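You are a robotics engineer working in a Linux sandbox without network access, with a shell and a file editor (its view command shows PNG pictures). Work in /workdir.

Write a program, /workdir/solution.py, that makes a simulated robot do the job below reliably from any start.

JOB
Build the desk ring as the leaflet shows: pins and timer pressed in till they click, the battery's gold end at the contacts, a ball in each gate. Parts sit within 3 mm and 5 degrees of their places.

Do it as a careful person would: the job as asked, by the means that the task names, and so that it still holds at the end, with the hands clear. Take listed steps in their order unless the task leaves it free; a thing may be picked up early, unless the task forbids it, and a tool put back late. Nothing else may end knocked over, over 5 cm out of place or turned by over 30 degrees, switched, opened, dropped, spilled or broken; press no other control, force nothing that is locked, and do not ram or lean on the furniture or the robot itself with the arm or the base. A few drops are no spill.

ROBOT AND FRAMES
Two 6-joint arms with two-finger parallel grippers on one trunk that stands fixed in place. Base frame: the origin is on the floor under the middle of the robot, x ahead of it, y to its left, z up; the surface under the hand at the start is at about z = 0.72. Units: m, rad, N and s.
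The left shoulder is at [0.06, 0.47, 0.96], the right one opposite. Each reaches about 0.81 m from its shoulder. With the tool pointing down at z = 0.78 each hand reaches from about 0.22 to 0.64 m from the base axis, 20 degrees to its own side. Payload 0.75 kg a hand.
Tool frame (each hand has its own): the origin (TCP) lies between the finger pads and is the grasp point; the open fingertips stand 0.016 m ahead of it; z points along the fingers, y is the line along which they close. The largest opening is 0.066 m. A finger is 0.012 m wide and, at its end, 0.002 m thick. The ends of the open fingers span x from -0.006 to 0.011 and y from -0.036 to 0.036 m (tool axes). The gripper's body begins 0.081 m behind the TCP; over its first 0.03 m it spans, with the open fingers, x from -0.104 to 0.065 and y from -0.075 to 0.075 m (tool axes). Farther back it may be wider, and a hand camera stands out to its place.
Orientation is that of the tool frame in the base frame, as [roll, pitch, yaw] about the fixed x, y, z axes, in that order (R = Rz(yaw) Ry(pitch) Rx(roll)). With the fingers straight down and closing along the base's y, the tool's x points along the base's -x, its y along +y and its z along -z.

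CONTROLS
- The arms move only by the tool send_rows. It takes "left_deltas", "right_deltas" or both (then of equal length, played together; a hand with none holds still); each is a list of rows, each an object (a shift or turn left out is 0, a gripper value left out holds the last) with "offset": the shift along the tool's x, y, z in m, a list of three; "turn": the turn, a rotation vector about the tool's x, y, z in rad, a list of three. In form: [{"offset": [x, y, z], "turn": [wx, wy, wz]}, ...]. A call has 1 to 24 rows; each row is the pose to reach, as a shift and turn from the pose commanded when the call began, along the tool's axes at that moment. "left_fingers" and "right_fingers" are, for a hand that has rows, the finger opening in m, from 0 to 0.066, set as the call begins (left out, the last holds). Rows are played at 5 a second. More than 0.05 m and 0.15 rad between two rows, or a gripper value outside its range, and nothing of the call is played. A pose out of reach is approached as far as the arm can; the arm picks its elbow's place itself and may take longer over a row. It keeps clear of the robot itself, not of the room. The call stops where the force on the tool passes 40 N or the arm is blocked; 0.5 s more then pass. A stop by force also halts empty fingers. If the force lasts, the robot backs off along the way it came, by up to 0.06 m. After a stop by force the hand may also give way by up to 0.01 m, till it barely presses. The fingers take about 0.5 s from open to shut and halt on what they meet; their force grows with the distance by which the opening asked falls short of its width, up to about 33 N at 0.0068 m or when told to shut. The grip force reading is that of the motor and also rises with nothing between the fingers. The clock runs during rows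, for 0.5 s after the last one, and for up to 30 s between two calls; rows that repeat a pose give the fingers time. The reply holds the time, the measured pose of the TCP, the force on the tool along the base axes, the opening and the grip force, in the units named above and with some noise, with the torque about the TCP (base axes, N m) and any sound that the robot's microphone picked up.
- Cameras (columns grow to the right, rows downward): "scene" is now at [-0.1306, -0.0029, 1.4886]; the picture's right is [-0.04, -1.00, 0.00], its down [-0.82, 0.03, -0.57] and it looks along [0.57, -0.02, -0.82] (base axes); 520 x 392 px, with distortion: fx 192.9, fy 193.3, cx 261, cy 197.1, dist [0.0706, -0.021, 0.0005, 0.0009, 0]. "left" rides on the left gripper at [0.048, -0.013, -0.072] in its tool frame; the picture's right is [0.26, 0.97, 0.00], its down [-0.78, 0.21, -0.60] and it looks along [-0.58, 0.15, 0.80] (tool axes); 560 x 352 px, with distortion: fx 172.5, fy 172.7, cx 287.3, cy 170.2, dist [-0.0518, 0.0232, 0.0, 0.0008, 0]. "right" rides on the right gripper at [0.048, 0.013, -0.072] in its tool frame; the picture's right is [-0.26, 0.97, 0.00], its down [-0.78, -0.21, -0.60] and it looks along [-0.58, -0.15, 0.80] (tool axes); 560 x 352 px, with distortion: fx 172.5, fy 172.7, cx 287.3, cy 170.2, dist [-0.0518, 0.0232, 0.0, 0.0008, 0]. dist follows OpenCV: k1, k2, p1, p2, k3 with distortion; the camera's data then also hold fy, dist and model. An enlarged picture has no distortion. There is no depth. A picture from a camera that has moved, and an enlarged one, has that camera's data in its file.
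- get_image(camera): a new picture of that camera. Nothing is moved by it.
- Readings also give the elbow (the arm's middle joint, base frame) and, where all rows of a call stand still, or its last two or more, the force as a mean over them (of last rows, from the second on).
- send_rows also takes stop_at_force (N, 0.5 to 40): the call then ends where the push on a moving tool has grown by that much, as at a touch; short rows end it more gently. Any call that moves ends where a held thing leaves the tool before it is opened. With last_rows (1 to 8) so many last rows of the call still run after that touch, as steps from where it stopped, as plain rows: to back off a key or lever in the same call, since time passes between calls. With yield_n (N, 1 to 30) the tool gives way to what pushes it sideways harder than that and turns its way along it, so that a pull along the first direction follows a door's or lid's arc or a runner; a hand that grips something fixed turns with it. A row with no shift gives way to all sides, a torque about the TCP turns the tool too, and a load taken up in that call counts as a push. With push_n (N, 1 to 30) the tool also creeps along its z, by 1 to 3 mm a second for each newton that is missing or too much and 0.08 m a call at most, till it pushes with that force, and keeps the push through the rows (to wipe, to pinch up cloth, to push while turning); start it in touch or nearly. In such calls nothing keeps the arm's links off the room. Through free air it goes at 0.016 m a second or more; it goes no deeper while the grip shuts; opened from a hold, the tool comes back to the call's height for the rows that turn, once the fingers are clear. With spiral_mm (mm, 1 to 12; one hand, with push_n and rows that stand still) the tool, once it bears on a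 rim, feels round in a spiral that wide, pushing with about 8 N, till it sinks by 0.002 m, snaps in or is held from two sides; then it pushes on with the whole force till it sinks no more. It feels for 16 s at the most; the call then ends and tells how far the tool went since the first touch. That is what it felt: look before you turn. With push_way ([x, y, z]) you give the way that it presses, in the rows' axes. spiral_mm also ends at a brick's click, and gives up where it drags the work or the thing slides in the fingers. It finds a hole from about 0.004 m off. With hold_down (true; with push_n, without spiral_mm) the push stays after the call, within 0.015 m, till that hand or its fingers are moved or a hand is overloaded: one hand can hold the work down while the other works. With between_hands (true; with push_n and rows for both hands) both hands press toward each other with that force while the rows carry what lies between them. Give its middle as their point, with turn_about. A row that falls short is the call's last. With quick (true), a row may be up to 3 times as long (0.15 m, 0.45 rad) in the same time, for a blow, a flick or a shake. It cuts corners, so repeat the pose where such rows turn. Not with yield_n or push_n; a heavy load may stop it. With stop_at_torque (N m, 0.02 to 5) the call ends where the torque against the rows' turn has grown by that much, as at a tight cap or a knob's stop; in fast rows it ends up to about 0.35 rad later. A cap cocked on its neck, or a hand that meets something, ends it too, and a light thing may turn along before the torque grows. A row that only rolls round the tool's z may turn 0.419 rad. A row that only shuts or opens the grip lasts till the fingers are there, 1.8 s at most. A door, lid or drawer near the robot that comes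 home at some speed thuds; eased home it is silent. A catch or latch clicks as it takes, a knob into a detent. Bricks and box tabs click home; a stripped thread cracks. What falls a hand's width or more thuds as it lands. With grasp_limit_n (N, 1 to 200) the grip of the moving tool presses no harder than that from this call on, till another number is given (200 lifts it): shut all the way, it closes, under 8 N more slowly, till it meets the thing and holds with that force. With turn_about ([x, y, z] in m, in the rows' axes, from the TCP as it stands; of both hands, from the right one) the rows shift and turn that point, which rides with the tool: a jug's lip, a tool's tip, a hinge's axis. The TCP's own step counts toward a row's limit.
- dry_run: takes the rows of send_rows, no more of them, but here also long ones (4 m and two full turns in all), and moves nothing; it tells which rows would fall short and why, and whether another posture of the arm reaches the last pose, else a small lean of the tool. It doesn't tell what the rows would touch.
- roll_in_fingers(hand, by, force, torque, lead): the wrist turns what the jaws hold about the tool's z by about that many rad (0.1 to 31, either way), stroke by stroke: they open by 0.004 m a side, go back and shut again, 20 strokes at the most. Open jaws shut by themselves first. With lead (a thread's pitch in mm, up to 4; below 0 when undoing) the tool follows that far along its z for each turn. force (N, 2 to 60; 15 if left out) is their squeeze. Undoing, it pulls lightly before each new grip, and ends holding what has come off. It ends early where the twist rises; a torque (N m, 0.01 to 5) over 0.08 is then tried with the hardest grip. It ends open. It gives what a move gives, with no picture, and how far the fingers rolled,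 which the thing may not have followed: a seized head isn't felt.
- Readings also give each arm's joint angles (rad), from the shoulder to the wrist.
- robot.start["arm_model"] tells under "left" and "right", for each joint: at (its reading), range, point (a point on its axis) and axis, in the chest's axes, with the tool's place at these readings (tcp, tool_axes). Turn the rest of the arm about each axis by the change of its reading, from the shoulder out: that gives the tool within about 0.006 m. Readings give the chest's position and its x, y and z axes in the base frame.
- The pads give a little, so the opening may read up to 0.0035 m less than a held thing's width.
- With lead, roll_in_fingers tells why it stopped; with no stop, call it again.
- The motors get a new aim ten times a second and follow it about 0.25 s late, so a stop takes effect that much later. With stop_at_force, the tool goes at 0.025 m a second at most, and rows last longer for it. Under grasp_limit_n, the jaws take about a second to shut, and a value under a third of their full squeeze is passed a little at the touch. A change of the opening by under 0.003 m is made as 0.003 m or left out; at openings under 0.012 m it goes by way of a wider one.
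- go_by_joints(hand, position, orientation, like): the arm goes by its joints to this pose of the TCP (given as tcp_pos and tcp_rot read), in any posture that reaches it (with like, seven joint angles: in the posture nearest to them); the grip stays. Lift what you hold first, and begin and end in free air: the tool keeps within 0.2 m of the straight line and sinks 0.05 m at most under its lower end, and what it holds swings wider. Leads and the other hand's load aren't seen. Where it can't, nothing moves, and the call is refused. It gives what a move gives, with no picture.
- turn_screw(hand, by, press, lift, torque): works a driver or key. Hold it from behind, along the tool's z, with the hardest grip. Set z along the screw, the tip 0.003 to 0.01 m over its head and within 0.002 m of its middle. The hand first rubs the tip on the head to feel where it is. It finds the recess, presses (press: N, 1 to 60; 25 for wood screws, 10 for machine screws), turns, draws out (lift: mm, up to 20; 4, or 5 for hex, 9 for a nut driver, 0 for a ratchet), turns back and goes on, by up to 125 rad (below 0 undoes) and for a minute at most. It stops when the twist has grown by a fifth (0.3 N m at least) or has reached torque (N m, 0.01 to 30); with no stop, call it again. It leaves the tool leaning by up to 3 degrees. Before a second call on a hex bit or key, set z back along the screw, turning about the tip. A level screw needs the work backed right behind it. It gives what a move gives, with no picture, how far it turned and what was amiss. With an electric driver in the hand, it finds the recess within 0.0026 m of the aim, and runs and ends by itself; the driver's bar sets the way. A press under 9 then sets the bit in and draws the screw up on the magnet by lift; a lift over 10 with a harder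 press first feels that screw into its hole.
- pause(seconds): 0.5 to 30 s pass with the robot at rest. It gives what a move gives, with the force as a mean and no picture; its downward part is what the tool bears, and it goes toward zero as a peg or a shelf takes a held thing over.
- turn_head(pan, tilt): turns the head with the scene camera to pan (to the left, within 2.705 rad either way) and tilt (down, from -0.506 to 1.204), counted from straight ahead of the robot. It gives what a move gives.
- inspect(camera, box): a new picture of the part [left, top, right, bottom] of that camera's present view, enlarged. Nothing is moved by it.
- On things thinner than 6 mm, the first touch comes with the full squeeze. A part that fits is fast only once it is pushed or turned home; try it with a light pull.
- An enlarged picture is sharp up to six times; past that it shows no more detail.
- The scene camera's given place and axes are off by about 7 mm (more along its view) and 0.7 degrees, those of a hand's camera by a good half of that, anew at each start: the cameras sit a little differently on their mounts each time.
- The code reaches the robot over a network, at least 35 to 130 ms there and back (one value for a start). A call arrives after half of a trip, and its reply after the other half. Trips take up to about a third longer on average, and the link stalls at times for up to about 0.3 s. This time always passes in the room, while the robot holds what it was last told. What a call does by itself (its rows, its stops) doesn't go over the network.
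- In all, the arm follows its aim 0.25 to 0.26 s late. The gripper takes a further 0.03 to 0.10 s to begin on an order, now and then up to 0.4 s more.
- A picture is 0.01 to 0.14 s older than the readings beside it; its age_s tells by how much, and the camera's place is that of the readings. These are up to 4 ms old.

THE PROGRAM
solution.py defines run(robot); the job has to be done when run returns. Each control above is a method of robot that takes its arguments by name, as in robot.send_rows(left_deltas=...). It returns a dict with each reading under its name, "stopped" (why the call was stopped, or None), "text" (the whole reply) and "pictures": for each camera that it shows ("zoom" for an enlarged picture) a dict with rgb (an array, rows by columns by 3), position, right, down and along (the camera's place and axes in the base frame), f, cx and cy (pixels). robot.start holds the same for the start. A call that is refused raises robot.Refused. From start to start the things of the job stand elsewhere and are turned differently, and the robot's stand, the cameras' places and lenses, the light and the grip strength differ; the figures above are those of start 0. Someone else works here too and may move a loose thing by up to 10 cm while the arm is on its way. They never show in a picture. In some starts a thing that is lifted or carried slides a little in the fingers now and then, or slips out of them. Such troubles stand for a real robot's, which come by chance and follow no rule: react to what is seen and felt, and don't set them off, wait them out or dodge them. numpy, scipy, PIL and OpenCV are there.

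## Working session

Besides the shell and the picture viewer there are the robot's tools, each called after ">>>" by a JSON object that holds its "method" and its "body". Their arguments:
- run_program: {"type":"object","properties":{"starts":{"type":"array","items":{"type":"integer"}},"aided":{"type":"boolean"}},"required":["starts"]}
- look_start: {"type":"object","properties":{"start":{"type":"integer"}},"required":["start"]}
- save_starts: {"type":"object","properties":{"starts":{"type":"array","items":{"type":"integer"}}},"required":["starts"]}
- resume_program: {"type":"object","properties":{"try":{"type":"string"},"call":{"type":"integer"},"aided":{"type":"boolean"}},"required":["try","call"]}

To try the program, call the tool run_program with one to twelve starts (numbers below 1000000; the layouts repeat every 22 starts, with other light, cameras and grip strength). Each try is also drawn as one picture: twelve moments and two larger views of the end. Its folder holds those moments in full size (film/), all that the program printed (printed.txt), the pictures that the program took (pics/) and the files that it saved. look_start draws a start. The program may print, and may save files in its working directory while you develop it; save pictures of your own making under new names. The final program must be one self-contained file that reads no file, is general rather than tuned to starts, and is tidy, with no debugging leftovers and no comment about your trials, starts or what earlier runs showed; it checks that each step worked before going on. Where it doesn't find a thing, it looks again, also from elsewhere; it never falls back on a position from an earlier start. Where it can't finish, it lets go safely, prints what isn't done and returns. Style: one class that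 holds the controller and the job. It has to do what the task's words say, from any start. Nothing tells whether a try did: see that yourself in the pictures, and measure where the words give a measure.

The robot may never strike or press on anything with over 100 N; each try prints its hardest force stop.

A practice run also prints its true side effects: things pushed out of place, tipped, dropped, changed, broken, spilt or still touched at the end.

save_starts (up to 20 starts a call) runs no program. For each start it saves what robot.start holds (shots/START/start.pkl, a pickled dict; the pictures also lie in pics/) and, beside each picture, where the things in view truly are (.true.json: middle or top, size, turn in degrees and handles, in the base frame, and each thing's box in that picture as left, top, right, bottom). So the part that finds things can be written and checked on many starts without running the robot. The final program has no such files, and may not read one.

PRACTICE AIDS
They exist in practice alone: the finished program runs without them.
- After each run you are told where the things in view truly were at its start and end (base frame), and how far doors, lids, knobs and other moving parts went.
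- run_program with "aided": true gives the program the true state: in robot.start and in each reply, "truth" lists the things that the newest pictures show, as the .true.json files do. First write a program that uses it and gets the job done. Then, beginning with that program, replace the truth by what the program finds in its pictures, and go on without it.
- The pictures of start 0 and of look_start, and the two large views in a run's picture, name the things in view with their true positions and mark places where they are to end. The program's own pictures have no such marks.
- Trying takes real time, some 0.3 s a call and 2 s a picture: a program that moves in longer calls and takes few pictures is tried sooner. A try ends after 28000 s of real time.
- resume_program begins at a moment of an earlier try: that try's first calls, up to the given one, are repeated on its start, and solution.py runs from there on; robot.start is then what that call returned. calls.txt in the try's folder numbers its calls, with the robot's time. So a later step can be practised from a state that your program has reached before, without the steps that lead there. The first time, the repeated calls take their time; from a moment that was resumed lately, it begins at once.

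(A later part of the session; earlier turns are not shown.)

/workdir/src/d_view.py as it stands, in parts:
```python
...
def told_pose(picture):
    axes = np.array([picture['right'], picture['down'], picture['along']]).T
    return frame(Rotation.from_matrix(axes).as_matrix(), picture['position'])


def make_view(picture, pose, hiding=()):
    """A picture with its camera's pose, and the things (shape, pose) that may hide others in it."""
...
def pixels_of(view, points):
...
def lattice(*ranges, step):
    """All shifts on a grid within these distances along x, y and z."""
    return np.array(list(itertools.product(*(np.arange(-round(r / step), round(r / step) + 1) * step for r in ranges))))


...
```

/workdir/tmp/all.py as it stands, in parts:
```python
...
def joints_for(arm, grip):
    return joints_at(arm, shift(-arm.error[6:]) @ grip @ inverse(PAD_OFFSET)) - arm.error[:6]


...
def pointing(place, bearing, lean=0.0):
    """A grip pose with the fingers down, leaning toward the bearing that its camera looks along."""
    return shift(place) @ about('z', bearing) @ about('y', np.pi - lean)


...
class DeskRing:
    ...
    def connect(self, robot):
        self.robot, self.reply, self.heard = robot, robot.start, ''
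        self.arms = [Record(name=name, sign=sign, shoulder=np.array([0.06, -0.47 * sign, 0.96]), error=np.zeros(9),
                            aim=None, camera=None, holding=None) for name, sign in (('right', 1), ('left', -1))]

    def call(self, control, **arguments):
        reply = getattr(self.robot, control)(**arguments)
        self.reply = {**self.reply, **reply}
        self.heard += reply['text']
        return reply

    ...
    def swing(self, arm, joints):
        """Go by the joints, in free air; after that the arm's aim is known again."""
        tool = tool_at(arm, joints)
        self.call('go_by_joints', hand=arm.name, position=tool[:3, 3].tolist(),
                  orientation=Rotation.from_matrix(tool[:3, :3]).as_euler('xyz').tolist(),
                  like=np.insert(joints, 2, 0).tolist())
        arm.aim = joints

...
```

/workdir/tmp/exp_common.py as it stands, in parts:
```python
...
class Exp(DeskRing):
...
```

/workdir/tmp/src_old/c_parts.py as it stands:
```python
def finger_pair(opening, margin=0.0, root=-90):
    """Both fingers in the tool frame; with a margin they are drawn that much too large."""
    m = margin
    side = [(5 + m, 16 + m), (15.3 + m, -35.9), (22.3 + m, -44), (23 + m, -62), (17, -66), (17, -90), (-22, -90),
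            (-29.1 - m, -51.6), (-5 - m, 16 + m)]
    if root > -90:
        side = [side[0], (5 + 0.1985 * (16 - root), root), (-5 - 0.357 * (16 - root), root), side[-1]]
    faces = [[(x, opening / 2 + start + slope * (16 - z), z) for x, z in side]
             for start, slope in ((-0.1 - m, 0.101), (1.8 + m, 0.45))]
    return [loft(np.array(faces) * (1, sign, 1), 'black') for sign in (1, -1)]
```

```bash
cd /workdir; cat src/c_parts.py
```

```text
# ---------------------------------------------------------------- the kit

TABLE, BOARD_TOP = 0.72, 0.732
HALF_TURN = about('z', np.pi)


def finger_pair(opening, margin=0.0, root=-90):
    """Both fingers in the grip frame; with a margin they are drawn that much too large."""
    m = margin
    side = [(5 + m, 16 + m), (15.3 + m, -35.9), (22.3 + m, -44), (23 + m, -62), (17, -66), (17, -90), (-22, -90),
            (-29.1 - m, -51.6), (-5 - m, 16 + m)]
    if root > -90:
        side = [side[0], (5 + 0.1985 * (16 - root), root), (-5 - 0.357 * (16 - root), root), side[-1]]
    faces = [[(x, opening / 2 + start + slope * (16 - z), z) for x, z in side]
             for start, slope in ((-0.1 - m, 0.101), (1.8 + m, 0.45))]
    return [loft(np.array(faces) * (1, sign, 1), 'black') for sign in (1, -1)]


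def track_section():
    channel = [(9 * np.cos(a), 28.85 - 9 * np.sin(a)) for a in np.linspace(0, np.pi, 9)]
    return [(-18, 0), (18, 0), (18, 23.7), (11.9, 28.85), *channel, (-11.9, 28.85), (-18, 23.7)]


def tenons(colour):
    tenon = loft([[(26.8, -5 + b, z), (37 - b, -8.35 + 1.3 * b, z), (37 - b, 8.35 - 1.3 * b, z), (26.8, 5 - b, z)]
                  for z, b in ((0, 0), (8, 0), (10.8, 1.8))], colour)
    return [tenon, moved(tenon, HALF_TURN)]


def gate_solids():
    pad = box(-6.8, 6.8, 18, 20.9, 11.3, 22.2, 'black')
    body = loft([[(x, y, z) for y, z in track_section()] for x in (-26.8, 26.8)], 'orange')
    return [body, pad, moved(pad, HALF_TURN)] + tenons('orange')


def coil_solids():
    level = shift(0, 0, 28.7) @ about('y', np.pi / 2)
    end = [moved(lathe([(17.8, 17.8), (17.8, 26.6)], 'black'), level), moved(decal(circle(8.7, 26.62), 'black'), level)]
    winding = moved(lathe([(16, -17.8), (16, 17.8)], 'copper'), level)
    return [box(-26.8, 26.8, -18, 18, 0, 13.4, 'black'), winding] + end + [moved(s, HALF_TURN) for s in end] + tenons('black')


def curve_solids(colour):
    body = loft([[((70 + y) * np.sin(a), (70 + y) * np.cos(a) - 70, z) for y, z in track_section()]
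                 for a in np.linspace(-44.75, 44.75, 15) * DEG], colour)
    eye = [(10.7 * np.cos(a), 34 + 10.7 * np.sin(a)) for a in np.linspace(-0.57, np.pi + 0.57, 15)]
    lug = loft([[(x, y, z) for x, y in [(9, 17), *eye, (-9, 17)]] for z in (0, 7.4)], colour)
    return [body, lug, decal(circle(4.2, 7.42, 0, 34), colour)]


def timer_solids():
    blades = [box(-9, end, y - 0.4, y + 0.4, 0, 7.5, 'steel') for end, y in ((9.3, 8.85), (1.1, -9.2))]
    return [box(-22.8, 22.8, -17.8, 17.8, 7.5, 22.6, 'purple'), decal(rectangle(-18.2, 18.2, -4.1, 8.8, 22.65), 'black'),
            decal(rectangle(-19.5, 19.5, 11.9, 15.9, 22.65), 'white')] + blades


def battery_solids():
    return [box(-23.8, 12.5, -12.7, 12.7, 0, 17.6, 'blue'), box(12.5, 23.8, -12.7, 12.7, 0, 17.6, 'gold')]


def pin_solids():
    return [lathe([(2.3, 0), (3.9, 3), (3.9, 17.3), (7.8, 17.3), (7.8, 32.7)], 'black')]


def ball_solids():
    return [lathe([(8.03 * np.sin(a), -8.03 * np.cos(a)) for a in np.linspace(0.1, np.pi - 0.1, 12)], 'steel')]


TRAY_PINS = [(x, 24.8) for x in (-89.6, -41.6, 6.4, 54.4)]
TRAY_BALLS = [(x, -27.6) for x in (-64.5, -17)]


def tray_solids():
    holes = [decal(circle(4.3, 20.02, x, y), 'black') for x, y in TRAY_PINS + TRAY_BALLS]
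    return [box(-115, 115, -50, 50, 0, 20, 'yellow'), decal(rectangle(65, 85, -35, -15, 20.02), 'black')] + holes


def board_solids():
    solids = [box(-122, 122, -122, 122, -11.6, 0, 'wood')]
    for k, colour in enumerate(('black', 'orange') * 2):
        solids += [moved(solid, about('z', k * np.pi / 2))
                   for solid in (box(-11, 11, 91, 103, 0, 6, colour), decal(circle(4, 0.02, 100.5, 100.5), 'black'))]
    solids += [box(-18, 18, 14, 49.5, 0, 9.8, 'slate'), decal(rectangle(-15.1, 15.1, 45.8, 49.4, 9.85), 'white'),
               decal(rectangle(-10, 10, 39.1, 41.6, 9.85), 'black'), decal(rectangle(-9.8, 2.1, 21.1, 23.7, 9.85), 'black')]
    walls = ((0, 0), (0, 7.7), (1.15, 7.7), (4, 6.4), (4, 0))
    solids += [loft([rectangle(-28.7 + i, 28.7 - i, -51.6 + i, -16.2 - i, z) for i, z in walls], 'black', caps=False)]
    return solids + [box(28.7, 37.8, y, y + 7.8, 0, 6.6, 'gold') for y in (-44.7, -30.9)]


def resting_poses(shape, centre):
    """The ways in which a shape can lie on a level top, the one with the broadest footing first."""
    hull, footing = ConvexHull(shape.corners), {}
    for triangle, plane in zip(shape.corners[hull.simplices], hull.equations):
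        sides = np.cross(np.roll(triangle, -1, 0) - triangle, centre - triangle) @ plane[:3]
        area, stable = footing.get(key := tuple(np.round(plane[:3], 2) + 0.0), (0, False))
        footing[key] = area + abs(sides.sum()), stable or sides.min() * sides.max() >= -1e-14
    rests = []
    for normal, (area, stable) in sorted(footing.items(), key=lambda item: -item[1][0]):
        if stable and area > 2e-4 and all(rest[2, :3] @ normal > -0.9 for rest in rests):
            rests.append(frame(turn_between(unit(np.array(normal) + (0, 1e-9, 0)), -UP)))
    return rests


def grips_of(skin, pinches, reach):
    """All grips round the pinches (point, closing axis, width, cost) in which only the pads meet the part."""
    poses, widths, costs = [], [], []
    for point, axis, width, cost in pinches:
        for y, angle in itertools.product((np.array(axis), -np.array(axis)), np.arange(48) * np.pi / 24):
            z = turn(y * angle) @ unit(np.cross(y, np.cross(y, UP + 1e-9)))
            pose = frame(np.c_[np.cross(y, z), y, z], (np.array(point) - (16 - reach) * z) * MM)
            px, py, pz = apply(inverse(pose), skin).T / MM
            back, aside = 16 - pz, np.abs(py) - width / 2
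            if not ((back > -1) & (px < 6.5 + 0.2 * back) & (px > -6.5 - 0.36 * back)
                    & (aside > 0.9 + 0.1 * back) | (back > 70)).any():
                poses.append(pose), widths.append(width * MM), costs.append(cost)
    return Record(poses=np.array(poses), widths=np.array(widths), costs=np.array(costs))


def make_kind(name, solids, seats=(), pinches=(), turns=(np.eye(4),), centre=None, rests=None, reach=3.5, **traits):
    """A kind of part. seats: its places on the board; turns: the turns that leave it looking the same."""
    shape = make_shape(solids, 1.5 if pinches else 2.5)
    centre = shape.middle if centre is None else np.array(centre) * MM
    rests = [np.eye(4)] + [r for r in resting_poses(shape, centre) if r[2, 2] < 0.99] if rests is None else rests
    rests = [shift(np.r_[-apply(r, centre)[:2], -apply(r, shape.corners)[:, 2].min()]) @ r for r in rests]
    sparse, owners = skin_of(shape, 3 * MM)
    return Record(name=name, shape=shape, skin=skin_of(shape, 0.8 * MM)[0], sparse=sparse, owners=owners, rests=rests,
                  centre=centre, seats=list(seats), turns=np.array(turns), **traits,
                  grips=grips_of(skin_of(shape, 1.5 * MM)[0], pinches, reach) if pinches else None)


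def make_kit():
    """The board, the tray and the kinds of parts, those in the order of the leaflet."""
    x, y = (1, 0, 0), (0, 1, 0)
    both_ways = np.eye(4), HALF_TURN
    sides = [about('z', k * np.pi / 2) @ shift(0, 0.097, 0) for k in range(4)]
    corners = [about('z', (k - 0.5) * np.pi / 2) @ shift(0, 0.027 * np.sqrt(2) + 0.07, 0) for k in range(4)]
    along_curve = [((70 * np.sin(a), 70 * np.cos(a) - 70, 16.5), (np.sin(a), np.cos(a), 0), 36.3, 4 * a * a)
                   for a in np.arange(-4, 5) * 8 * DEG]
    ball_turns = [about('z', a * DEG) @ about('y', b * DEG) @ about('x', c * DEG)
                  for a in range(0, 360, 15) for b in range(-30, 31, 10) for c in (-14, 0, 14)]
    parts = [
        make_kind('coil block', coil_solids(), sides[::2], turns=both_ways, centre=(0, 0, 19), entry=6 * MM,
                  pinches=[((0, 0, 28.7), y, 32, 0.3), ((0, 0, 10), y, 36, 0), ((0, 0, 17.5), x, 53.5, 0.3)]),
        make_kind('gate block', gate_solids(), sides[1::2], turns=both_ways, centre=(0, 0, 12), entry=6 * MM,
                  pinches=[((0, 0, 17.5), y, 41.8, 0), ((0, 0, 18), x, 53.6, 0.4)]),
        *[make_kind(f'{colour} curve', curve_solids(colour), corners[k::2], along_curve, centre=(0, -5, 12),
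                    entry=11 * MM) for k, colour in enumerate(('grey', 'green'))],
        make_kind('pin', pin_solids(), [c @ shift(0, 0.034, -0.0099) for c in corners], [((0, 0, 25.5), y, 15.6, 0)],
                  about('z', np.arange(24) * np.pi / 12), (0, 0, 22), [np.eye(4), about('y', np.pi / 2), about('y', np.pi)],
                  reach=4, entry=17.3 * MM),
        make_kind('timer', timer_solids(), [shift(0, 0.0316, 0.0023)], centre=(0, 0, 15), entry=7.5 * MM,
                  pinches=[((0, 0, 15), y, 36, 0), ((0, 0, 15), x, 46, 0.1)]),
        make_kind('battery', battery_solids(), [shift(0, -0.0339, 0)], entry=7.7 * MM,
                  pinches=[((0, 0, z), axis, width, 0.1 * (z - 9)) for axis, width in ((y, 26), (x, 48)) for z in (9, 14.5)]),
        make_kind('ball', ball_solids(), [s @ shift(0, 0, 0.0279) for s in sides[1::2]], [((0, 0, 0), y, 16, 0)],
                  ball_turns, rests=[np.eye(4)], reach=3, entry=4 * MM)]
    straight = parts[-1].grips.poses[:, 2, 2] < -0.999
    parts[-1].grips = Record(**{key: values[straight][:1] for key, values in vars(parts[-1].grips).items()})
    handles = [((0, 31.8, 7.5), x, 36, 0.2), ((0, 31.8, 7.5), y, 35.5, 0.2), ((0, -33.9, 6.5), y, 35.4, 0)]
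    board = make_kind('board', board_solids(), pinches=handles, centre=(0, 0, 0), rests=[np.eye(4)], reach=2.5)
    return board, make_kind('tray', tray_solids(), rests=[np.eye(4)]), parts
```

```bash
cd /workdir; cat src/d_view.py src/f_kin.py
```

```text
# ---------------------------------------------------------------- pictures

def told_pose(picture):
    axes = np.array([picture['right'], picture['down'], picture['along']]).T
    return frame(Rotation.from_matrix(axes).as_matrix(), picture['position'])


def make_view(picture, pose, hiding=()):
    """A picture with its camera's pose, and the things (shape, pose) that may hide others in it."""
    rgb = picture['rgb']
    return Record(rgb=rgb, tone=cv2.GaussianBlur(rgb.astype(np.float32), (0, 0), 0.6), pose=pose,
                  size=np.array(rgb.shape[1::-1]), hiding=list(hiding), maps=None,
                  focal=np.array([picture['f'], picture.get('fy', picture['f'])]),
                  centre=np.array([picture['cx'], picture['cy']]) - 0.5,
                  lens=np.array(picture.get('dist', np.zeros(5)), float))


def pixels_of(view, points):
    local = apply(inverse(view.pose), points)
    flat = local[..., :2] / np.maximum(local[..., 2:], 1e-3)
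    if view.lens.any():
        k1, k2, p1, p2, _ = view.lens
        x, y = flat[..., 0], flat[..., 1]
        r2 = np.minimum(x * x + y * y, 4.0)
        scale = 1 + k1 * r2 + k2 * r2 ** 2
        flat = np.stack([x * scale + 2 * p1 * x * y + p2 * (r2 + 2 * x * x),
                         y * scale + p1 * (r2 + 2 * y * y) + 2 * p2 * x * y], -1)
    return flat * view.focal + view.centre


def rays_of(view, pixels):
    flat = (np.asarray(pixels, float).reshape(-1, 1, 2) - view.centre) / view.focal
    flat = cv2.undistortPoints(flat, np.eye(3), view.lens)[:, 0]
    return np.c_[flat, np.ones(len(flat))] @ view.pose[:3, :3].T


def on_plane(view, pixels, height):
    rays = rays_of(view, pixels)
    return view.pose[:3, 3] + rays * (height - view.pose[2, 3]) / np.minimum(rays[:, 2:], -1e-3)


def in_picture(view, points, margin=3):
    pixels = pixels_of(view, points)
    ahead = (points - view.pose[:3, 3]) @ view.pose[:3, 2] > 0.01
    return ahead & ((pixels > margin) & (pixels < view.size - 1 - margin)).all(-1)


def unhidden(view, points):
    """Which of these points none of the other things hides."""
    free = np.ones(len(points), bool)
    rays = points - view.pose[:3, 3]
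    for shape, pose in view.hiding:
        middle = apply(pose, shape.middle) - view.pose[:3, 3]
        near = np.flatnonzero(free & (np.linalg.norm(np.cross(unit(rays), middle), axis=1) < shape.radius))
        if len(near):
            free[near] = cast(apply(pose, shape.triangles) - view.pose[:3, 3], rays[near])[0] > 0.997
    return free


def thinned(items, most):
    return items[np.linspace(0, len(items) - 1, min(len(items), most)).astype(int)]


def outline(view, shape, pose, most=450):
    """The edge points of a shape that can be seen: their numbers, and which lie on its contour."""
    eye = apply(inverse(pose), view.pose[:3, 3])
    rays = shape.points - eye
    facing = [np.einsum('ij,ij->i', unit(rays), n) for n in shape.normals]
    contour = (facing[0] < 0) != (facing[1] < 0)
    chosen = np.flatnonzero(contour | shape.sharp & (np.maximum(*facing) < -0.04))
    chosen = thinned(chosen[in_picture(view, apply(pose, shape.points[chosen]))], 2 * most)
    share = cast(shape.triangles - eye, rays[chosen])[0]
    chosen = chosen[(1 - share) * np.linalg.norm(rays[chosen], axis=1) < 0.5 * MM]
    chosen = thinned(chosen[unhidden(view, apply(pose, shape.points[chosen]))], most)
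    return chosen, contour[chosen]


def project_edges(view, shape, pose, chosen):
    """Where these edge points lie in the picture, and the way across each edge."""
    at = pixels_of(view, apply(pose, shape.points[chosen]))
    along = unit(pixels_of(view, apply(pose, shape.points[chosen] + 1e-4 * shape.tangents[chosen])) - at)
    return at, np.c_[-along[:, 1], along[:, 0]]


def match_edges(view, at, across, width):
    """The offset to the likeliest colour step beside each point, and how much it counts."""
    reach = int(2.5 * width + 2)
    offsets = np.arange(-reach - 2, reach + 2.1, 0.5)
    profile = 0
    for side in (-1.5, 0, 1.5):
        base = at + side * np.c_[across[:, 1], -across[:, 0]]
        grid = (base[:, None] + across[:, None] * offsets[:, None]).astype(np.float32)
        profile = profile + cv2.remap(view.tone, grid, None, cv2.INTER_LINEAR, borderMode=cv2.BORDER_REPLICATE) / 3
    step = np.linalg.norm(profile[:, 4:] - profile[:, :-4], axis=2)
    before, here, after = step[:, :-2], step[:, 1:-1], step[:, 2:]
    peak = (here > before) & (here >= after)
    offsets = offsets[3:-3] + peak * 0.25 * (before - after) / np.minimum(before - 2 * here + after, -1e-6)
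    strength = np.maximum(peak * here * 10 / np.sqrt(profile[:, 3:-3].mean(2) + 12) - 5, 0)
    strength = strength / (strength + 25)
    best = np.arange(len(at)), (strength * np.exp(-0.5 * (offsets / (1.3 * width)) ** 2)).argmax(1)
    return offsets[best], strength[best]


def fit(views, shape, pose, spread, widths=(6, 4, 2.5, 1.5, 1, 1), prior=None, axes=np.eye(3)):
    """Move a shape till its edges lie on those in the pictures.

    spread tells how far it may be off the prior pose, along and about the given axes. The result has the
    pose, the share of the visible edges that were met, and what the pictures tell of the pose."""
    centred = shift(shape.middle)
    prior = (pose if prior is None else prior) @ centred
    scale = np.kron(np.eye(2), axes) / np.asarray(spread, float)
    belief = scale @ scale.T
    result, seen = Record(pose=pose, quality=0.0, count=0, knowledge=belief), None
    for number, width in enumerate(widths):
        if number % 2 == 0:
            seen = [outline(view, shape, result.pose)[0] for view in views]
        found = []
        for view, chosen in zip(views, seen):
            if len(chosen) >= 6:
                at, across = project_edges(view, shape, result.pose, chosen)
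                offset, weight = match_edges(view, at, across, width)
                found.append((view, shape.points[chosen], at + across * offset[:, None], across, weight))
        for _ in range(2 if found else 0):
            pose = result.pose @ centred
            knowledge, pull, met = belief.copy(), belief @ difference(prior, pose), []
            for view, local, goal, across, weight in found:
                points = apply(result.pose, local)
                at = pixels_of(view, points + 1e-5 * np.eye(4, 3)[:, None])
                miss = np.einsum('ij,ij->i', goal - at[3], across)
                slope = np.einsum('kij,ij->ik', at[:3] - at[3], across) / 1e-5
                slope = np.c_[slope, np.cross(points - pose[:3, 3], slope)]
                trust = weight / (1 + (miss / (0.7 * width)) ** 2) ** 2 / (0.7 + 0.8 * width) ** 2
                knowledge += slope.T @ (slope * trust[:, None])
                pull += slope.T @ (trust * miss)
                met += list(np.minimum(weight * 2, 1) * np.exp(-0.5 * (miss / 0.9) ** 2))
            result = Record(pose=displaced(pose, np.linalg.solve(knowledge, pull)) @ inverse(centred),
                            quality=np.mean(met), count=len(met), knowledge=knowledge)
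    return result


def edge_maps(view):
    """For eight directions, how plain an edge across that direction is near each pixel."""
    if view.maps is None:
        dx, dy = (cv2.Sobel(view.tone, cv2.CV_32F, *order) / 4 for order in ((1, 0), (0, 1)))
        xx, xy, yy = ((a * b).sum(2) for a, b in ((dx, dx), (dx, dy), (dy, dy)))
        steps = [np.sqrt(np.abs(xx * c * c + 2 * xy * c * s + yy * s * s))
                 for c, s in ((float(np.cos(a)), float(np.sin(a))) for a in np.arange(8) * np.pi / 8)]
        view.maps = np.array([cv2.GaussianBlur(cv2.dilate(m / (m + 30), np.ones((3, 3))), (0, 0), 1.2) for m in steps])
        view.maps[:, [0, -1]] = view.maps[:, :, [0, -1]] = 0.2
    return view.maps


def search(view, shape, poses, steps):
    """Of these poses, each moved by each of the steps, the one whose edges best meet those in the picture."""
    scores = np.zeros((len(poses), len(steps)))
    for score, pose in zip(scores, poses):
        chosen = outline(view, shape, pose, 160)[0]
        if len(chosen):
            across = project_edges(view, shape, pose, chosen)[1]
            way = np.round(np.arctan2(across[:, 1], across[:, 0]) / np.pi * 8).astype(int) % 8
            at = pixels_of(view, apply(pose, shape.points[chosen]) + steps[:, None])
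            at = np.clip(at + 0.5, 0, view.size - 1).astype(int)
            score += edge_maps(view)[way, at[..., 1], at[..., 0]].mean(1)
    i, j = np.unravel_index(scores.argmax(), scores.shape)
    return shift(steps[j]) @ poses[i]


def lattice(*ranges, step):
    """All shifts on a grid within these distances along x, y and z."""
    return np.array(list(itertools.product(*(np.arange(-round(r / step), round(r / step) + 1) * step for r in ranges))))


def turned(pose, point, vector):
    """The pose turned about one of its own points."""
    centre = apply(pose, point)
    return shift(centre) @ frame(turn(vector)) @ shift(-centre) @ pose


def refind(view, shape, guess, spread, axes=np.eye(3)):
    """Fit a shape that may be off the guess by the spread (three shifts and three turns, along the axes)."""
    step = 2.5 * np.linalg.norm(apply(guess, shape.middle) - view.pose[:3, 3]) / view.focal[0]
    spread = np.array(spread, float)
    spins = lattice(*spread[3:], step=max(step / shape.radius, spread[3:].max() / 6, np.sort(spread[3:])[1] / 2))
    start = search(view, shape, [turned(guess, shape.middle, axes @ spin) for spin in spins],
                   lattice(*spread[:3], step=step) @ axes.T)
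    return fit([view], shape, start, spread, (3, 2.5, 2, 1.5, 1, 1), guess, axes)


# ---------------------------------------------------------------- arms

UPPER_ARM, FOREARM, HAND, BEND = np.hypot(0.3, 0.06), 0.3, 0.1997, np.arctan2(0.06, 0.3)
JOINT_RANGE = np.array([[-0.9, -1.0, 0.5, -1.9, 0.3, -2.95], [1.9, 1.17, 2.7, 1.9, 2.08, 2.95]])
STIFFNESS = np.array([200, 160, 220, 110, 110, 40])
PAD_OFFSET = shift(3.6 * MM, 0, 0.5 * MM) @ about('y', 0.0035)


def tool_at(arm, joints):
    """The tool pose that the robot reads at these joint angles."""
    q = np.moveaxis(joints, -1, 0)
    return (shift(arm.shoulder) @ about('z', arm.sign * q[0]) @ about('y', q[1] + BEND - np.pi / 2)
            @ shift(UPPER_ARM, 0, 0) @ about('y', q[2] - BEND) @ shift(FOREARM, 0, 0) @ about('x', arm.sign * q[3])
            @ about('y', q[4]) @ about('x', arm.sign * q[5]) @ about('y', np.pi / 2) @ shift(0, 0, HAND))


def joints_at(arm, tool):
    """The joint angles for a tool pose, with the elbow up; out of reach, the arm is stretched."""
    wrist = tool[..., :3, 3] - HAND * tool[..., :3, 2] - arm.shoulder
    span = np.linalg.norm(wrist, axis=-1)
    bearing = np.arctan2(wrist[..., 1], wrist[..., 0])
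    rise = np.arccos(np.clip((UPPER_ARM ** 2 + span ** 2 - FOREARM ** 2) / (2 * UPPER_ARM * span), -1, 1))
    shoulder = np.pi / 2 - BEND - np.arcsin(wrist[..., 2] / span) - rise
    elbow = BEND + np.arccos(np.clip((span ** 2 - UPPER_ARM ** 2 - FOREARM ** 2) / (2 * UPPER_ARM * FOREARM), -1, 1))
    rest = about('y', np.pi / 2 - shoulder - elbow) @ about('z', -bearing) @ tool @ about('y', -np.pi / 2)
    return np.stack([arm.sign * bearing, shoulder, elbow, arm.sign * np.arctan2(rest[..., 1, 0], -rest[..., 2, 0]),
                     np.arccos(np.clip(rest[..., 0, 0], -1, 1)),
                     arm.sign * np.arctan2(rest[..., 0, 1], rest[..., 0, 2])], -1)


def grip_at(arm, joints, error=None):
    """Where the fingers truly are: error holds the offsets of the six joints and of the shoulder's place."""
    error = arm.error if error is None else error
    return shift(error[6:]) @ tool_at(arm, joints + error[:6]) @ PAD_OFFSET


def joints_for(arm, grip):
    return joints_at(arm, shift(-arm.error[6:]) @ grip @ inverse(PAD_OFFSET)) - arm.error[:6]


def leeway(joints):
    """How far the joint nearest to the end of its usable range is from it."""
    return np.minimum(joints - JOINT_RANGE[0], JOINT_RANGE[1] - joints).min(-1)


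def friction_lag(joints, way):
    """How far each joint stays off its aim after moving this way (-1 to 1): it sags, and friction holds it."""
    upper, fore = np.sin(joints[1] + BEND), np.sin(joints[1] + joints[2])
    middle = np.array([0, 6 + 21 * upper, 2 + 5 * fore, 0, 0, 0])
    half = np.array([2.5, 5 + 16 * upper, 3 + 4 * fore, 2, 3.5, 2])
    return (middle - way * half) / 1000


def pushing(arm, joints, force):
    """How far beyond the joints their aims must lie for the tool to push with this force."""
    places = tool_at(arm, joints + 1e-5 * np.eye(7, 6))[:, :3, 3]
    return (places[:6] - places[6]) / 1e-5 @ force / STIFFNESS


def pointing(place, bearing, lean=0.0):
    """A grip pose with the fingers down, leaning toward the bearing that its camera looks along."""
    return shift(place) @ about('z', bearing) @ about('y', np.pi - lean)
```

```bash
cd /workdir; cat src/g_plan.py src/h_control.py; cat vt.py; cat tmp/exp_common.py
```

```text
# ---------------------------------------------------------------- room to move

MAP_CORNER, MAP_SIZE = np.array([0.0, -0.75]), np.array([1000, 1500])
FINGER_ROOM = ((7 * MM, 5, 0.0), (5 * MM, 3, 0.8), (3.3 * MM, 2, 2.5), (2.5 * MM, 1, 6.0))
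HAND_BODY = skin_of(make_shape([box(-30, 28, -75, 75, -115, -81, ''), box(34, 62, -26, 26, -95, -67, ''),
                                box(-108, -28, -24, 24, -135, -78, ''), box(-42, 42, -42, 42, -235, -115, '')]), 0.02)[0]
FINGER = np.array([(x * (5 + back * (0.2 if x > 0 else 0.36)), start + slope * back, 16 - back)
                   for back in (0, 2, 4, 7, 10, 13, 17, 21, 26, 32, 39, 47, 56, 67)
                   for x in (-1, -0.33, 0.33, 1) for start, slope in ((0, 0.1), (1.9, 0.45))]) * MM


def cells(points):
    index = np.clip(((points[..., :2] - MAP_CORNER) / MM + 0.5).astype(np.int32), 0, MAP_SIZE - 1)
    return index[..., 0], index[..., 1]


def ground_of(heights, things):
    """Height maps of the table with these things on it, their outlines widened by 0 to 12 mm."""
    heights = heights.copy()
    for thing in things:
        points = apply(thing.pose, thing.kind.skin)
        np.maximum.at(heights, cells(points), points[:, 2].astype(np.float32))
    ground = {0: cv2.morphologyEx(heights, cv2.MORPH_CLOSE, np.ones((3, 3)))}
    for margin in (1, 2, 3, 5):
        ground[margin] = cv2.dilate(ground[0], cv2.getStructuringElement(cv2.MORPH_ELLIPSE, (2 * margin + 1,) * 2))
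    ground[12] = cv2.dilate(ground[5], np.ones((13, 13)))
    return ground


def headroom(heights, poses, points):
    """For each pose, how far the lowest of the points is above the map."""
    world = points @ np.swapaxes(poses[:, :3, :3], 1, 2) + poses[:, None, :3, 3]
    return (world[..., 2] - heights[cells(world)]).min(1, initial=np.inf)


def fingers_at(openings):
    one = FINGER + np.multiply.outer(openings, (0, 0.5, 0))[..., None, :]
    return np.concatenate([one, one * (1, -1, 1)], -2)


def rate_grips(arm, grips, widths, ground):
    """How awkward each grip pose is (infinite where it can't be taken), and how wide to open for it."""
    costs, openings = np.full(len(grips), np.inf), np.zeros(len(grips))
    live = np.flatnonzero((grips[:, 2, 2] < -0.5) & (np.abs(grips[:, 2, 1]) < 0.6))
    low, high = (joints_for(arm, shift(0, 0, rise) @ grips[live]) for rise in (0, 0.06))
    slack = np.minimum(leeway(low), leeway(high))
    keep = (slack > 0) & (np.abs(high - low).max(1) < 0.7)
    live, slack, low = live[keep], slack[keep], low[keep]
    base = (3 * np.arccos(-grips[live, 2, 2].clip(-1, 1)) ** 2 + 8 * grips[live, 2, 1] ** 2
            + 0.6 * np.maximum(-grips[live, 2, 0], 0) + 12 * np.maximum(0.25 - slack, 0) ** 2 * 4 + 0.15 * low[:, 3] ** 2)
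    for start in range(0, len(live), 3000):
        chunk, cost = live[start:start + 3000], base[start:start + 3000]
        room = headroom(ground[12], grips[chunk], HAND_BODY)
        chunk, cost = chunk[room > 0.006], (cost + 100 * np.maximum(0.02 - room, 0))[room > 0.006]
        for gap, margin, extra in FINGER_ROOM:
            opening = np.minimum(widths[chunk] + 2 * gap, 0.0655)
            room = headroom(ground[margin], grips[chunk], fingers_at(opening))
            fits = room > 1.2 * MM
            costs[chunk[fits]] = (cost + extra + 500 * np.maximum(3.5 * MM - room, 0))[fits]
            openings[chunk[fits]] = opening[fits]
            chunk, cost = chunk[~fits], cost[~fits]
    return costs, openings


def grip_table(arms, kind, poses, ground):
    """For each pose of a part, each arm and each grip: the least cost, with the opening and the turn that give it."""
    grips = np.array(poses)[:, None, None] @ kind.turns[:, None] @ kind.grips.poses
    widths = np.broadcast_to(kind.grips.widths, grips.shape[:3]).ravel()
    rated = np.array([rate_grips(arm, grips.reshape(-1, 4, 4), widths, ground) for arm in arms])
    costs, openings = np.moveaxis(rated.reshape(len(arms), 2, *grips.shape[:3]), (1, 2, 3), (0, 2, 1))
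    turns = costs.argmin(0)
    return Record(costs=costs.min(0) + kind.grips.costs / 2, turns=turns,
                  openings=np.take_along_axis(openings, turns[None], 0)[0])


class DeskRing:
    """The controller of both arms and the job."""

    # ------------------------------------------------------------ the robot

    def connect(self, robot):
        self.robot, self.reply, self.heard = robot, robot.start, ''
        self.arms = [Record(name=name, sign=sign, shoulder=np.array([0.06, -0.47 * sign, 0.96]), error=np.zeros(9),
                            aim=None, camera=None, holding=None) for name, sign in (('right', 1), ('left', -1))]

    def call(self, control, **arguments):
        reply = getattr(self.robot, control)(**arguments)
        self.reply = {**self.reply, **reply}
        self.heard += reply['text']
        return reply

    def read_tool(self, arm):
        turned = Rotation.from_euler('xyz', self.reply[arm.name + '_tcp_rot']).as_matrix()
        return frame(turned, self.reply[arm.name + '_tcp_pos'])

    def joints(self, arm):
        return joints_at(arm, self.read_tool(arm))

    def grip(self, arm):
        return grip_at(arm, self.joints(arm))

    def opening(self, arm):
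        return self.reply[arm.name + '_gripper_width']

    def force(self, arm):
        return np.array(self.reply[arm.name + '_contact_force'])

    def swing(self, arm, joints):
        """Go by the joints, in free air; after that the arm's aim is known again."""
        tool = tool_at(arm, joints)
        self.call('go_by_joints', hand=arm.name, position=tool[:3, 3].tolist(),
                  orientation=Rotation.from_matrix(tool[:3, :3]).as_euler('xyz').tolist(),
                  like=np.insert(joints, 2, 0).tolist())
        arm.aim = joints

    def send(self, arm, aims, fingers=None):
        """Play joint aims as rows, with more rows between those far apart. False if the robot stopped."""
        queue = []
        for before, aim in zip([arm.aim] + aims, aims):
            step = difference(tool_at(arm, aim), tool_at(arm, before))
            count = int(max(np.linalg.norm(step[:3]) / 0.04, np.abs(aim - before).max() / 0.13,
                            np.linalg.norm(step[3:]) / 0.13)) + 1
            queue += list(np.linspace(before, aim, count + 1)[1:])
        while queue:
            batch, queue = queue[:22], queue[22:]
            rows = inverse(tool_at(arm, arm.aim)) @ tool_at(arm, np.array(batch))
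            order = {arm.name + '_deltas': [{'offset': row[:3, 3].tolist(), 'turn': turn_of(row).tolist()} for row in rows]}
            if fingers is not None:
                order[arm.name + '_fingers'], fingers = float(np.clip(fingers, 0, 0.066)), None
            if self.call('send_rows', **order)['stopped']:
                arm.aim = self.joints(arm)
                return False
            arm.aim = batch[-1]
        return True

    def follow(self, arm, path, push=None, fingers=None, rest=1):
        """Take the joints along a path, aiming past their friction; push is a force to end with."""
        path = np.array([self.joints(arm), *path])
        ways = np.clip(np.gradient(path, axis=0) * len(path) / 0.002, -1, 1)
        aims = [joints - friction_lag(joints, way) for joints, way in zip(path, ways)]
        if push is not None:
            aims += [aims[-1] + share * pushing(arm, path[-1], push) for share in (0.5, 1)]
        return self.send(arm, aims + aims[-1:] * rest, fingers)

    def line(self, arm, goal, step=0.02, **options):
        """Move the grip straight to a pose, by steps of this length."""
        start = self.grip(arm)
        way = difference(goal, start)
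        count = int(max(np.linalg.norm(way[:3]) / step, np.linalg.norm(way[3:]) / 0.1)) + 1
        path = [joints_for(arm, displaced(start, way * k / count)) for k in range(1, count + 1)]
        return self.follow(arm, path, **options)

    def set_fingers(self, arm, opening):
        joints = self.joints(arm)
        return self.send(arm, [joints - friction_lag(joints, 0)] * 4, opening)

    # ------------------------------------------------------------ cameras

    def look(self, arm, around=None, radius=0.0):
        """A picture from a hand, enlarged round a point if one is given."""
        if around is None:
            picture = self.call('get_image', camera=arm.name)['pictures'][arm.name]
        else:
            wide = make_view(self.robot.start['pictures'][arm.name], self.grip(arm) @ arm.camera)
            at = pixels_of(wide, around + radius * np.r_[np.eye(3), -np.eye(3)])
            half = min(max((np.ptp(at, axis=0) / wide.size).max() / 2, 1 / 9), 0.5) * wide.size
            middle = np.clip((at.min(0) + at.max(0)) / 2, half, wide.size - half)
            part = [int(v) for v in np.r_[middle - half, middle + half]]
            picture = self.call('inspect', camera=arm.name, box=part)['pictures']['zoom']
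        grip = self.grip(arm)
        fingers = make_shape(finger_pair(self.opening(arm) / MM, 1), 100)
        return make_view(picture, grip @ arm.camera, [(fingers, grip)])

    def calibrate_camera(self, arm):
        """Find where the camera sits on the hand from the outline of the open fingers."""
        picture = self.call('get_image', camera=arm.name)['pictures'][arm.name]
        told = inverse(self.read_tool(arm) @ PAD_OFFSET) @ told_pose(picture)
        tips = make_shape(finger_pair(self.opening(arm) / MM, root=-34), 0.7)
        keep = tips.points[:, 2] > -0.03
        tips = Record(**{**vars(tips), 'points': tips.points[keep], 'tangents': tips.tangents[keep],
                         'sharp': tips.sharp[keep] & False, 'normals': [n[keep] for n in tips.normals]})
        arm.camera = told
        views = [make_view(picture, told), self.look(arm, apply(self.grip(arm), (0, 0, 0.005)), 0.045)]
        views[1].pose, views[1].hiding = told, []
        start = search(views[:1], tips, [np.eye(4)], lattice(0.013, 0.011, 0.014, step=MM))
        found = fit(views, tips, start, [0.005] * 3 + [0.4 * DEG] * 3, (6, 4, 3, 3, 2, 2, 1.5, 1, 1, 1))
        arm.camera = inverse(found.pose) @ told
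        return found.quality
"dev tools: load sources, pictures; overlay; fit model parameters"
import glob, json, os, sys, pickle
from PIL import Image
_src=''.join(open(_f).read() for _f in sorted(glob.glob('/workdir/src/[a-y]_*.py')))
open('/workdir/tmp/all.py','w').write(_src); exec(compile(_src,'/workdir/tmp/all.py','exec'))
np.set_printoptions(precision=4,suppress=True,linewidth=170)
def loadpic(f):
    p=json.load(open(f[:-4]+'.json')); p['rgb']=np.array(Image.open(f).convert('RGB')); return p
def overlay(view,items,scale=2,crop=None,gain=1.0):
    im=np.clip(255*(view.rgb/255.)**(1/gain),0,255).astype(np.uint8)
    im=cv2.resize(im,None,fx=scale,fy=scale,interpolation=cv2.INTER_CUBIC)
    pts=[]
    for k,(shape,pose) in enumerate(items):
        ch,con=outline(view,shape,pose,1500)
        if len(ch)==0: continue
        px=(pixels_of(view,apply(pose,shape.points[ch]))+.5)*scale-.5; pts.append(px)
        for p in px: cv2.circle(im,(int(p[0]*16),int(p[1]*16)),12,[(0,255,255),(255,0,255),(255,255,0),(0,0,255)][k%4],-1,cv2.LINE_AA,4)
    if crop and pts:
        c=(pts[0].min(0)+pts[0].max(0))/2; H,W=im.shape[:2]
        x=int(np.clip(c[0]-crop[0]/2,0,max(0,W-crop[0]))); y=int(np.clip(c[1]-crop[1]/2,0,max(0,H-crop[1])))
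        im=im[y:y+crop[1],x:x+crop[0]]
    return im
def sheet(ims,cols,out='/workdir/tmp/m.png',labels=None):
    h=max(i.shape[0] for i in ims); w=max(i.shape[1] for i in ims)
    M=np.zeros((h*((len(ims)+cols-1)//cols),w*cols,3),np.uint8)
    for k,i in enumerate(ims):
        i=np.ascontiguousarray(i)
        if labels: cv2.putText(i,str(labels[k]),(3,14),0,0.45,(255,0,0),1,cv2.LINE_AA)
        M[k//cols*h:k//cols*h+i.shape[0],k%cols*w:k%cols*w+i.shape[1]]=i
    Image.fromarray(M).save(out)
def fitparams(build,P,free,views,poses,widths=(4,3,2,1.5,1,1),spacing=1.0,sig=3.0,psd=None):
    P=dict(P); P0=dict(P); poses=list(poses); pri=list(poses); n=len(free)
    for width in widths:
        S=make_shape(build(P),spacing)
        dC=[]
        for k in free:
            Q=dict(P); Q[k]+=0.01; dC.append((np.vstack([s[0] for s in build(Q)])*MM-S.corners)/0.01)
        N=n+6*len(views); H=np.eye(N)*1e-3; g=np.zeros(N); rs=[]
        H[:n,:n]=np.eye(n)/sig**2; g[:n]=[(P0[k]-P[k])/sig**2 for k in free]
        for j,(v,X) in enumerate(zip(views,poses)):
            if psd is not None:
                i=slice(n+6*j,n+6*j+6); W=np.diag(1/np.array(psd)**2); H[i,i]+=W; g[i]+=W@difference(pri[j],X)
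            ch=outline(v,S,X,1500)[0]; pts=apply(X,S.points[ch])
            at,ac=project_edges(v,S,X,ch); off,w=match_edges(v,at,ac,width)
            sl=np.stack([np.einsum('ij,ij->i',pixels_of(v,pts+1e-5*a)-at,ac) for a in np.eye(3)],1)/1e-5
            J=np.zeros((len(ch),N)); J[:,n+6*j:n+6*j+6]=np.c_[sl,np.cross(pts-X[:3,3],sl)]
            e=S.edges[ch]; a=e[:,0].astype(int); b=e[:,1].astype(int); t=e[:,2:3]
            for k in range(n): J[:,k]=np.einsum('ij,ij->i',(dC[k][a]*(1-t)+dC[k][b]*t)@X[:3,:3].T,sl)
            tr=w/(1+(off/(.7*width))**2)**2/(0.5*width)**2
            H+=J.T@(J*tr[:,None]); g+=J.T@(tr*off); rs.append(round(float((np.minimum(w*2,1)*np.exp(-.5*(off/.9)**2)).mean()),2))
        d=np.linalg.solve(H,g)
        for k in range(n): P[free[k]]+=d[k]
        poses=[displaced(X,d[n+6*j:n+6*j+6]) for j,X in enumerate(poses)]
    sd=np.sqrt(np.diag(np.linalg.inv(H)))
    print(rs,' '.join(f"{k}={P[k]:.2f}({sd[i]:.2f})" for i,k in enumerate(free)))
    return P,poses
def toolpose(r,h): return frame(Rotation.from_euler('xyz',r[h+'_tcp_rot']).as_matrix(),r[h+'_tcp_pos'])
def plot(series,title='',size=(400,260),line=False):
    im=np.full((size[1],size[0],3),255,np.uint8)
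    X=np.concatenate([np.asarray(s[0],float) for s in series]); Y=np.concatenate([np.asarray(s[1],float) for s in series])
    lo=np.array([X.min(),Y.min()]); sp=np.maximum(np.array([X.max(),Y.max()])-lo,1e-9)
    px=lambda x,y:(int(40+(x-lo[0])/sp[0]*(size[0]-50)),int(size[1]-20-(y-lo[1])/sp[1]*(size[1]-35)))
    for k in(0,1):
        st=10**np.floor(np.log10(sp[k]/3)); st*=[1,2,5][int(sp[k]/st>8)+int(sp[k]/st>16)]
        for t in np.arange(np.ceil(lo[k]/st),(lo[k]+sp[k])/st)*st:
            a,b=(px(t,lo[1]),px(t,lo[1]+sp[1])) if k==0 else (px(lo[0],t),px(lo[0]+sp[0],t))
            cv2.line(im,a,b,(220,220,220)); cv2.putText(im,f'{t:g}',(a[0]-8,a[1]+14) if k==0 else (0,a[1]+3),0,.33,(0,0,0),1,cv2.LINE_AA)
    for (x,y),c in zip(series,itertools.cycle([(0,0,255),(255,0,0),(0,150,0),(200,0,200),(0,170,170),(200,130,0)])):
        P=[px(a,b) for a,b in zip(x,y)]
        for p in P: cv2.circle(im,p,2,c,-1)
        if line: cv2.polylines(im,[np.array(P)],False,c,1)
    cv2.putText(im,title,(45,11),0,.4,(0,0,0),1,cv2.LINE_AA)
    return im
def loadviews(f):
    V=pickle.load(open(f,'rb'))['views']
    for d in V:
        v=Record(**d['view'],hiding=[(make_shape(finger_pair(d['w'][h]/MM,1),100),d['grip'][h]) for h in d['grip']])
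        v.tone=cv2.GaussianBlur(v.rgb.astype(np.float32),(0,0),.6); v.maps=None; d['v']=v
    return V
def gam(im,g=1.5): return np.clip(255*(im/255.)**(1/g),0,255).astype(np.uint8)
import glob,pickle,time
exec(compile(''.join(open(f).read() for f in sorted(glob.glob('/workdir/src/[a-y]_*.py'))),'all','exec'))
np.set_printoptions(precision=4,suppress=True,linewidth=170)
def tpose(t,z=None):
    p=list(t['centre'])
    if z is not None: p[2]=z
    return shift(p)@about('z',t['yaw']*DEG)
class Exp(DeskRing):
    def begin(self,robot,arms=(0,1)):
        self.connect(robot); self.lags=[]; self.views=[]
        self.truth=robot.start['truth']; self.B=tpose(self.T('ring board')[0]); self.S=make_shape(board_solids(),2.5)
        for a in self.arms: self.park(a)
        for a in [self.arms[k] for k in arms]:
            print('cam',round(self.calibrate_camera(a),2)); obs=[]; c=self.B[:3,3]
            for dx,dy,z,roll,lean in((-.10,.12,.16,0,.15),(-.02,.16,.13,.9,.3),(-.12,.03,.13,-.9,.2),(-.08,.1,.14,2.4,-.25)):
                G=pointing(c+[dx,-a.sign*dy,z],a.sign*(0.8+roll),lean)
                while leeway(joints_for(a,G))<0: G=shift(-.01,-.01*a.sign,0)@G
                self.go(a,G); v=self.look(a)
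                X=search([v],self.S,[self.B@about('z',y*DEG) for y in(-6,-3,0,3,6)],lattice(.035,.035,0,step=.004))
                f=fit([v],self.S,X,[.02]*3+[.08]*3,(8,6,4,4,3,2,1.5,1,1))
                obs.append((self.joints(a),inverse(self.grip(a))@f.pose,f))
                def res(e):
                    r=[np.linalg.cholesky(f.knowledge).T@difference(grip_at(a,q,e)@L@shift(self.S.middle),self.B@shift(self.S.middle))/3 for q,L,f in obs if f.quality>.55]
                    return np.r_[np.ravel(r),e/[.015,.004,.004,.04,.03,.06,.005,.005,.003]]
                o=least_squares(res,a.error,x_scale=.01,loss='soft_l1'); a.error=o.x
            print(a.name,[round(o[2].quality,2) for o in obs],np.round(a.error*1e3,1),[np.round(np.linalg.norm(difference(grip_at(a,q)@L,self.B)[:3])*1e3,1) for q,L,f in obs])
            self.park(a)
    def T(self,name): return [t for t in self.truth if t['name']==name]
    def park(self,a): self.swing(a,joints_for(a,pointing([.33,-.56*a.sign,1.0],0)))
    def go(self,a,G,**k):
        q0,q1=self.joints(a),joints_for(a,G)
        if leeway(q1)<-.05: print('LEEWAY',q1)
        n=int(np.abs(q1-q0).max()/.1)+2
        return self.follow(a,np.linspace(q0,q1,n+1)[1:],**k)
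    def follow(self,a,path,**k):
        q0=self.joints(a); r=super().follow(a,path,**k); self.lags.append((a.name,q0,path[-1],a.aim,self.joints(a),k.get('push') is not None,a.holding)); return r
    def err(self,a,G,tag=''):
        e=difference(self.grip(a),G); print(tag,np.round(e[:3]*1e3,1),np.round(e[3:]/DEG,1),self.force(a),self.opening(a))
    def keep(self,v,tag,a,**k): self.views.append(dict(tag=tag,view={x:y for x,y in vars(v).items() if x not in('tone','hiding')},grip={b.name:self.grip(b) for b in self.arms},w={b.name:self.opening(b) for b in self.arms},h=a.name,truth=self.reply.get('truth'),**k))
    def save(self): pickle.dump(dict(lags=self.lags,views=self.views),open('log.pkl','wb'))
```

```bash
cd /workdir; cat solution.py; ls start0 start0/pics shots/0 shots/0/pics; ls runs; nproc; free -g
```

```text
exec(open('/workdir/tmp/exp_common.py').read())
def run(robot):
    j=Exp(); j.begin(robot); R,L=j.arms
    def watch(w,P,d,dist,off=0.75):
        best=None
        for roll in np.arange(0,6.28,.2):
            look=np.array([-np.sin(off),0,np.cos(off)])
            Rm=turn(-d*roll)@turn_between(look,-d)
            G=frame(Rm,P+d*dist-Rm@w.camera[:3,3]); l=leeway(joints_for(w,G))
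            if G[2,3]+min(0,-G[2,2]*.1)>.87 and(best is None or l>best[0]): best=l,G
        return best
    def near(name,p): return min(j.T(name),key=lambda t:np.hypot(*(np.array(t['centre'][:2])-p)))
    jobs=[(R,'gate block',(.5,-.3),(0,0,.029),.058),(R,'coil block',(.5,-.4),(0,0,.037),.056),(R,'lap timer',(.3,-.5),(0,0,.028),.056),
          (R,'ring pin',(.4,-.24),(0,0,.040),.034),(L,'green ring curve',(.48,.17),(0,-.006,.028),.056),(L,'battery pack',(.5,.2),(0,0,.024),.044)]
    for a,name,p,off,w in jobs:
        o=L if a is R else R; X=tpose(near(name,p),TABLE)
        cands=[X@pointing(off,b,t) for b in(0,np.pi) for t in(0,.15,-.15,.3,-.3)]
        G=max(cands,key=lambda G:min(leeway(joints_for(a,G)),.15)-.1*np.arccos(-G[2,2]))
        j.go(a,shift(0,0,.12)@G,fingers=w); j.line(a,shift(0,0,.05)@G); j.err(a,shift(0,0,.05)@G,name)
        j.keep(j.look(a),name+' wide',a); j.keep(j.look(a,X[:3,3]+[0,0,.015],.06 if 'curve' in name else .04),name+' pre',a)
        j.line(a,shift(0,0,.012)@G,step=.01); j.line(a,G,step=.005); j.err(a,G); j.set_fingers(a,0); j.err(a,G); Gr=j.grip(a); a.holding=name
        j.line(a,shift(0,0,.13)@G); j.keep(j.look(a,apply(j.grip(a),(0,0,.01)),.06 if 'curve' in name else .04),name+' held',a)
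        H=pointing([.43,-a.sign*.07,.97],a.sign*1.15,1.25); j.go(a,H); P=apply(j.grip(a),(0,0,.025)); z=j.grip(a)[:3,2]
        for d in(z,unit(z+[.5,0,0]),unit(z+[-.1,0,.6]),unit(z+[-.7,0,0])):
            l,W=watch(o,P,d,.15)
            if l<0: print('no view',d); continue
            j.go(o,shift(d*.03)@W); j.go(o,W)
            j.keep(j.look(o),name+' underwide',o); j.keep(j.look(o,P,.06 if 'curve' in name else .036),name+' under',o)
        j.go(o,pointing([.40,-.35*o.sign,1.0],0))
        j.go(a,shift(0,0,.13)@G); j.line(a,shift(0,0,.02)@Gr); j.line(a,shift(0,0,.01)@Gr); j.line(a,Gr,step=.004); j.err(a,Gr,'put'); j.set_fingers(a,w); a.holding=None
        j.line(a,shift(0,0,.13)@G); j.go(a,pointing([.40,-.35*a.sign,1.0],0)); j.save()
    for name,p,r in(('runner ball',(.3,-.3),.02),('ring pin',(.6,-.3),.025),('tray',(.37,-.33),.07),('tray',(.37,-.40),.07),('tray',(.37,-.26),.07)):
        c=np.array(near(name,p)['centre']) if name!='tray' else np.array([*p,.74])
        for b in(0,1.3,-1.3):
            G=pointing(c+[0,0,.08],b,0)@shift(.025,0,0)
            if leeway(joints_for(R,G))<0: continue
            j.go(R,G,fingers=.066); j.keep(j.look(R),name+' wide',R); j.keep(j.look(R,c,r),name,R)
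    j.save()
shots/0:
pics
start.pkl

shots/0/pics:
000_left.json
000_left.png
000_left.true.json
000_right.json
000_right.png
000_right.true.json
000_scene.json
000_scene.png
000_scene.true.json

start0:
pics

start0/pics:
000_left.json
000_left.png
000_right.json
000_right.png
000_scene.json
000_scene.png
002_start1
003_start0
004_start0
005_start0
006_start0
007_start0
008_start0
009_start14
009_start16
009_start7
010_start16
011_start0
2
               total        used        free      shared  buff/cache   available
Mem:               3           0           3           0           0           3
Swap:              0           0           0
```

>>> {"method": "look_start", "body": {"start": 5}}

```text
time: 0.0
left_tcp_pos: [0.2873, 0.0397, 1.0567]
left_tcp_rot: [3.129, -0.007, 3.139]
left_contact_force: [0.6, 0.2, 1.3]
left_moment: [0.05, 0.03, -0.01]
left_gripper_width: 0.066
left_grasp_force: 0.1
left_joint angles: [1.084, 0.499, 0.0, 0.866, 0.002, 1.792, 1.082]
left_elbow: [0.1509, 0.2971, 1.195]
right_tcp_pos: [0.4142, -0.3141, 1.0527]
right_tcp_rot: [-3.138, -0.008, 3.142]
right_contact_force: [0.3, -0.2, 0.5]
right_moment: [-0.01, 0.01, 0.02]
right_gripper_width: 0.066
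right_grasp_force: 0.0
right_joint angles: [0.414, 0.099, 0.0, 1.471, 0.0, 1.58, 0.414]
right_elbow: [0.142, -0.434, 1.2529]
chest position: [-0.0001, 0.0, 0.96]
chest axes: [[1.0, 0.0, 0.0], [0.0, 1.0, 0.0], [0.0, 0.0, 1.0]]
head pan, tilt: [0.164, 1.058]
pictures: runs/012_start5/pics/000_scene.png, runs/012_start5/pics/000_right.png, runs/012_start5/pics/000_left.png
```

View /workdir/runs/012_start5/pics/000_scene.png

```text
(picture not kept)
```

View /workdir/runs/011_start0/film.png

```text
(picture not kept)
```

```bash
cd /workdir; cp solution.py tmp/exp_011.py; cat > solution.py <<'EOF'
exec(open('/workdir/tmp/exp_common.py').read())
def run(robot):
    j=Exp(); j.connect(robot); truth=list(robot.start['truth'])
    for a in j.arms: j.swing(a,joints_for(a,pointing([.3,-.6*a.sign,1.03],0)))
    j.call('turn_head',pan=0.0,tilt=0.8)
    r=j.call('get_image',camera='scene'); p=r['pictures']['scene']; truth+=r['truth']
    wide=make_view(p,told_pose(p))
    at=pixels_of(wide,lattice(.37,.68,0,step=.02)+(.58,0,TABLE))
    size=wide.size*max(wide.focal[0]/1120,1/6)
    stride=.93*size
    corner=at.min(0)
    for c in np.unique((at-corner)//stride,axis=0):
        lo=np.clip(corner+c*stride-.035*size,0,wide.size-size)
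        truth+=j.call('inspect',camera='scene',box=[int(round(v)) for v in np.r_[lo,lo+size]])['truth']
    for a in j.arms:
        j.swing(a,joints_for(a,pointing([.42,-.3*a.sign,.97],a.sign*.9,0.1))); truth+=j.call('get_image',camera=a.name)['truth']
    uniq={(t['name'],tuple(np.round(t['centre'],2))):t for t in truth}
    pickle.dump(list(uniq.values()),open('truth.pkl','wb'))
EOF
```

```text
(no output)
```

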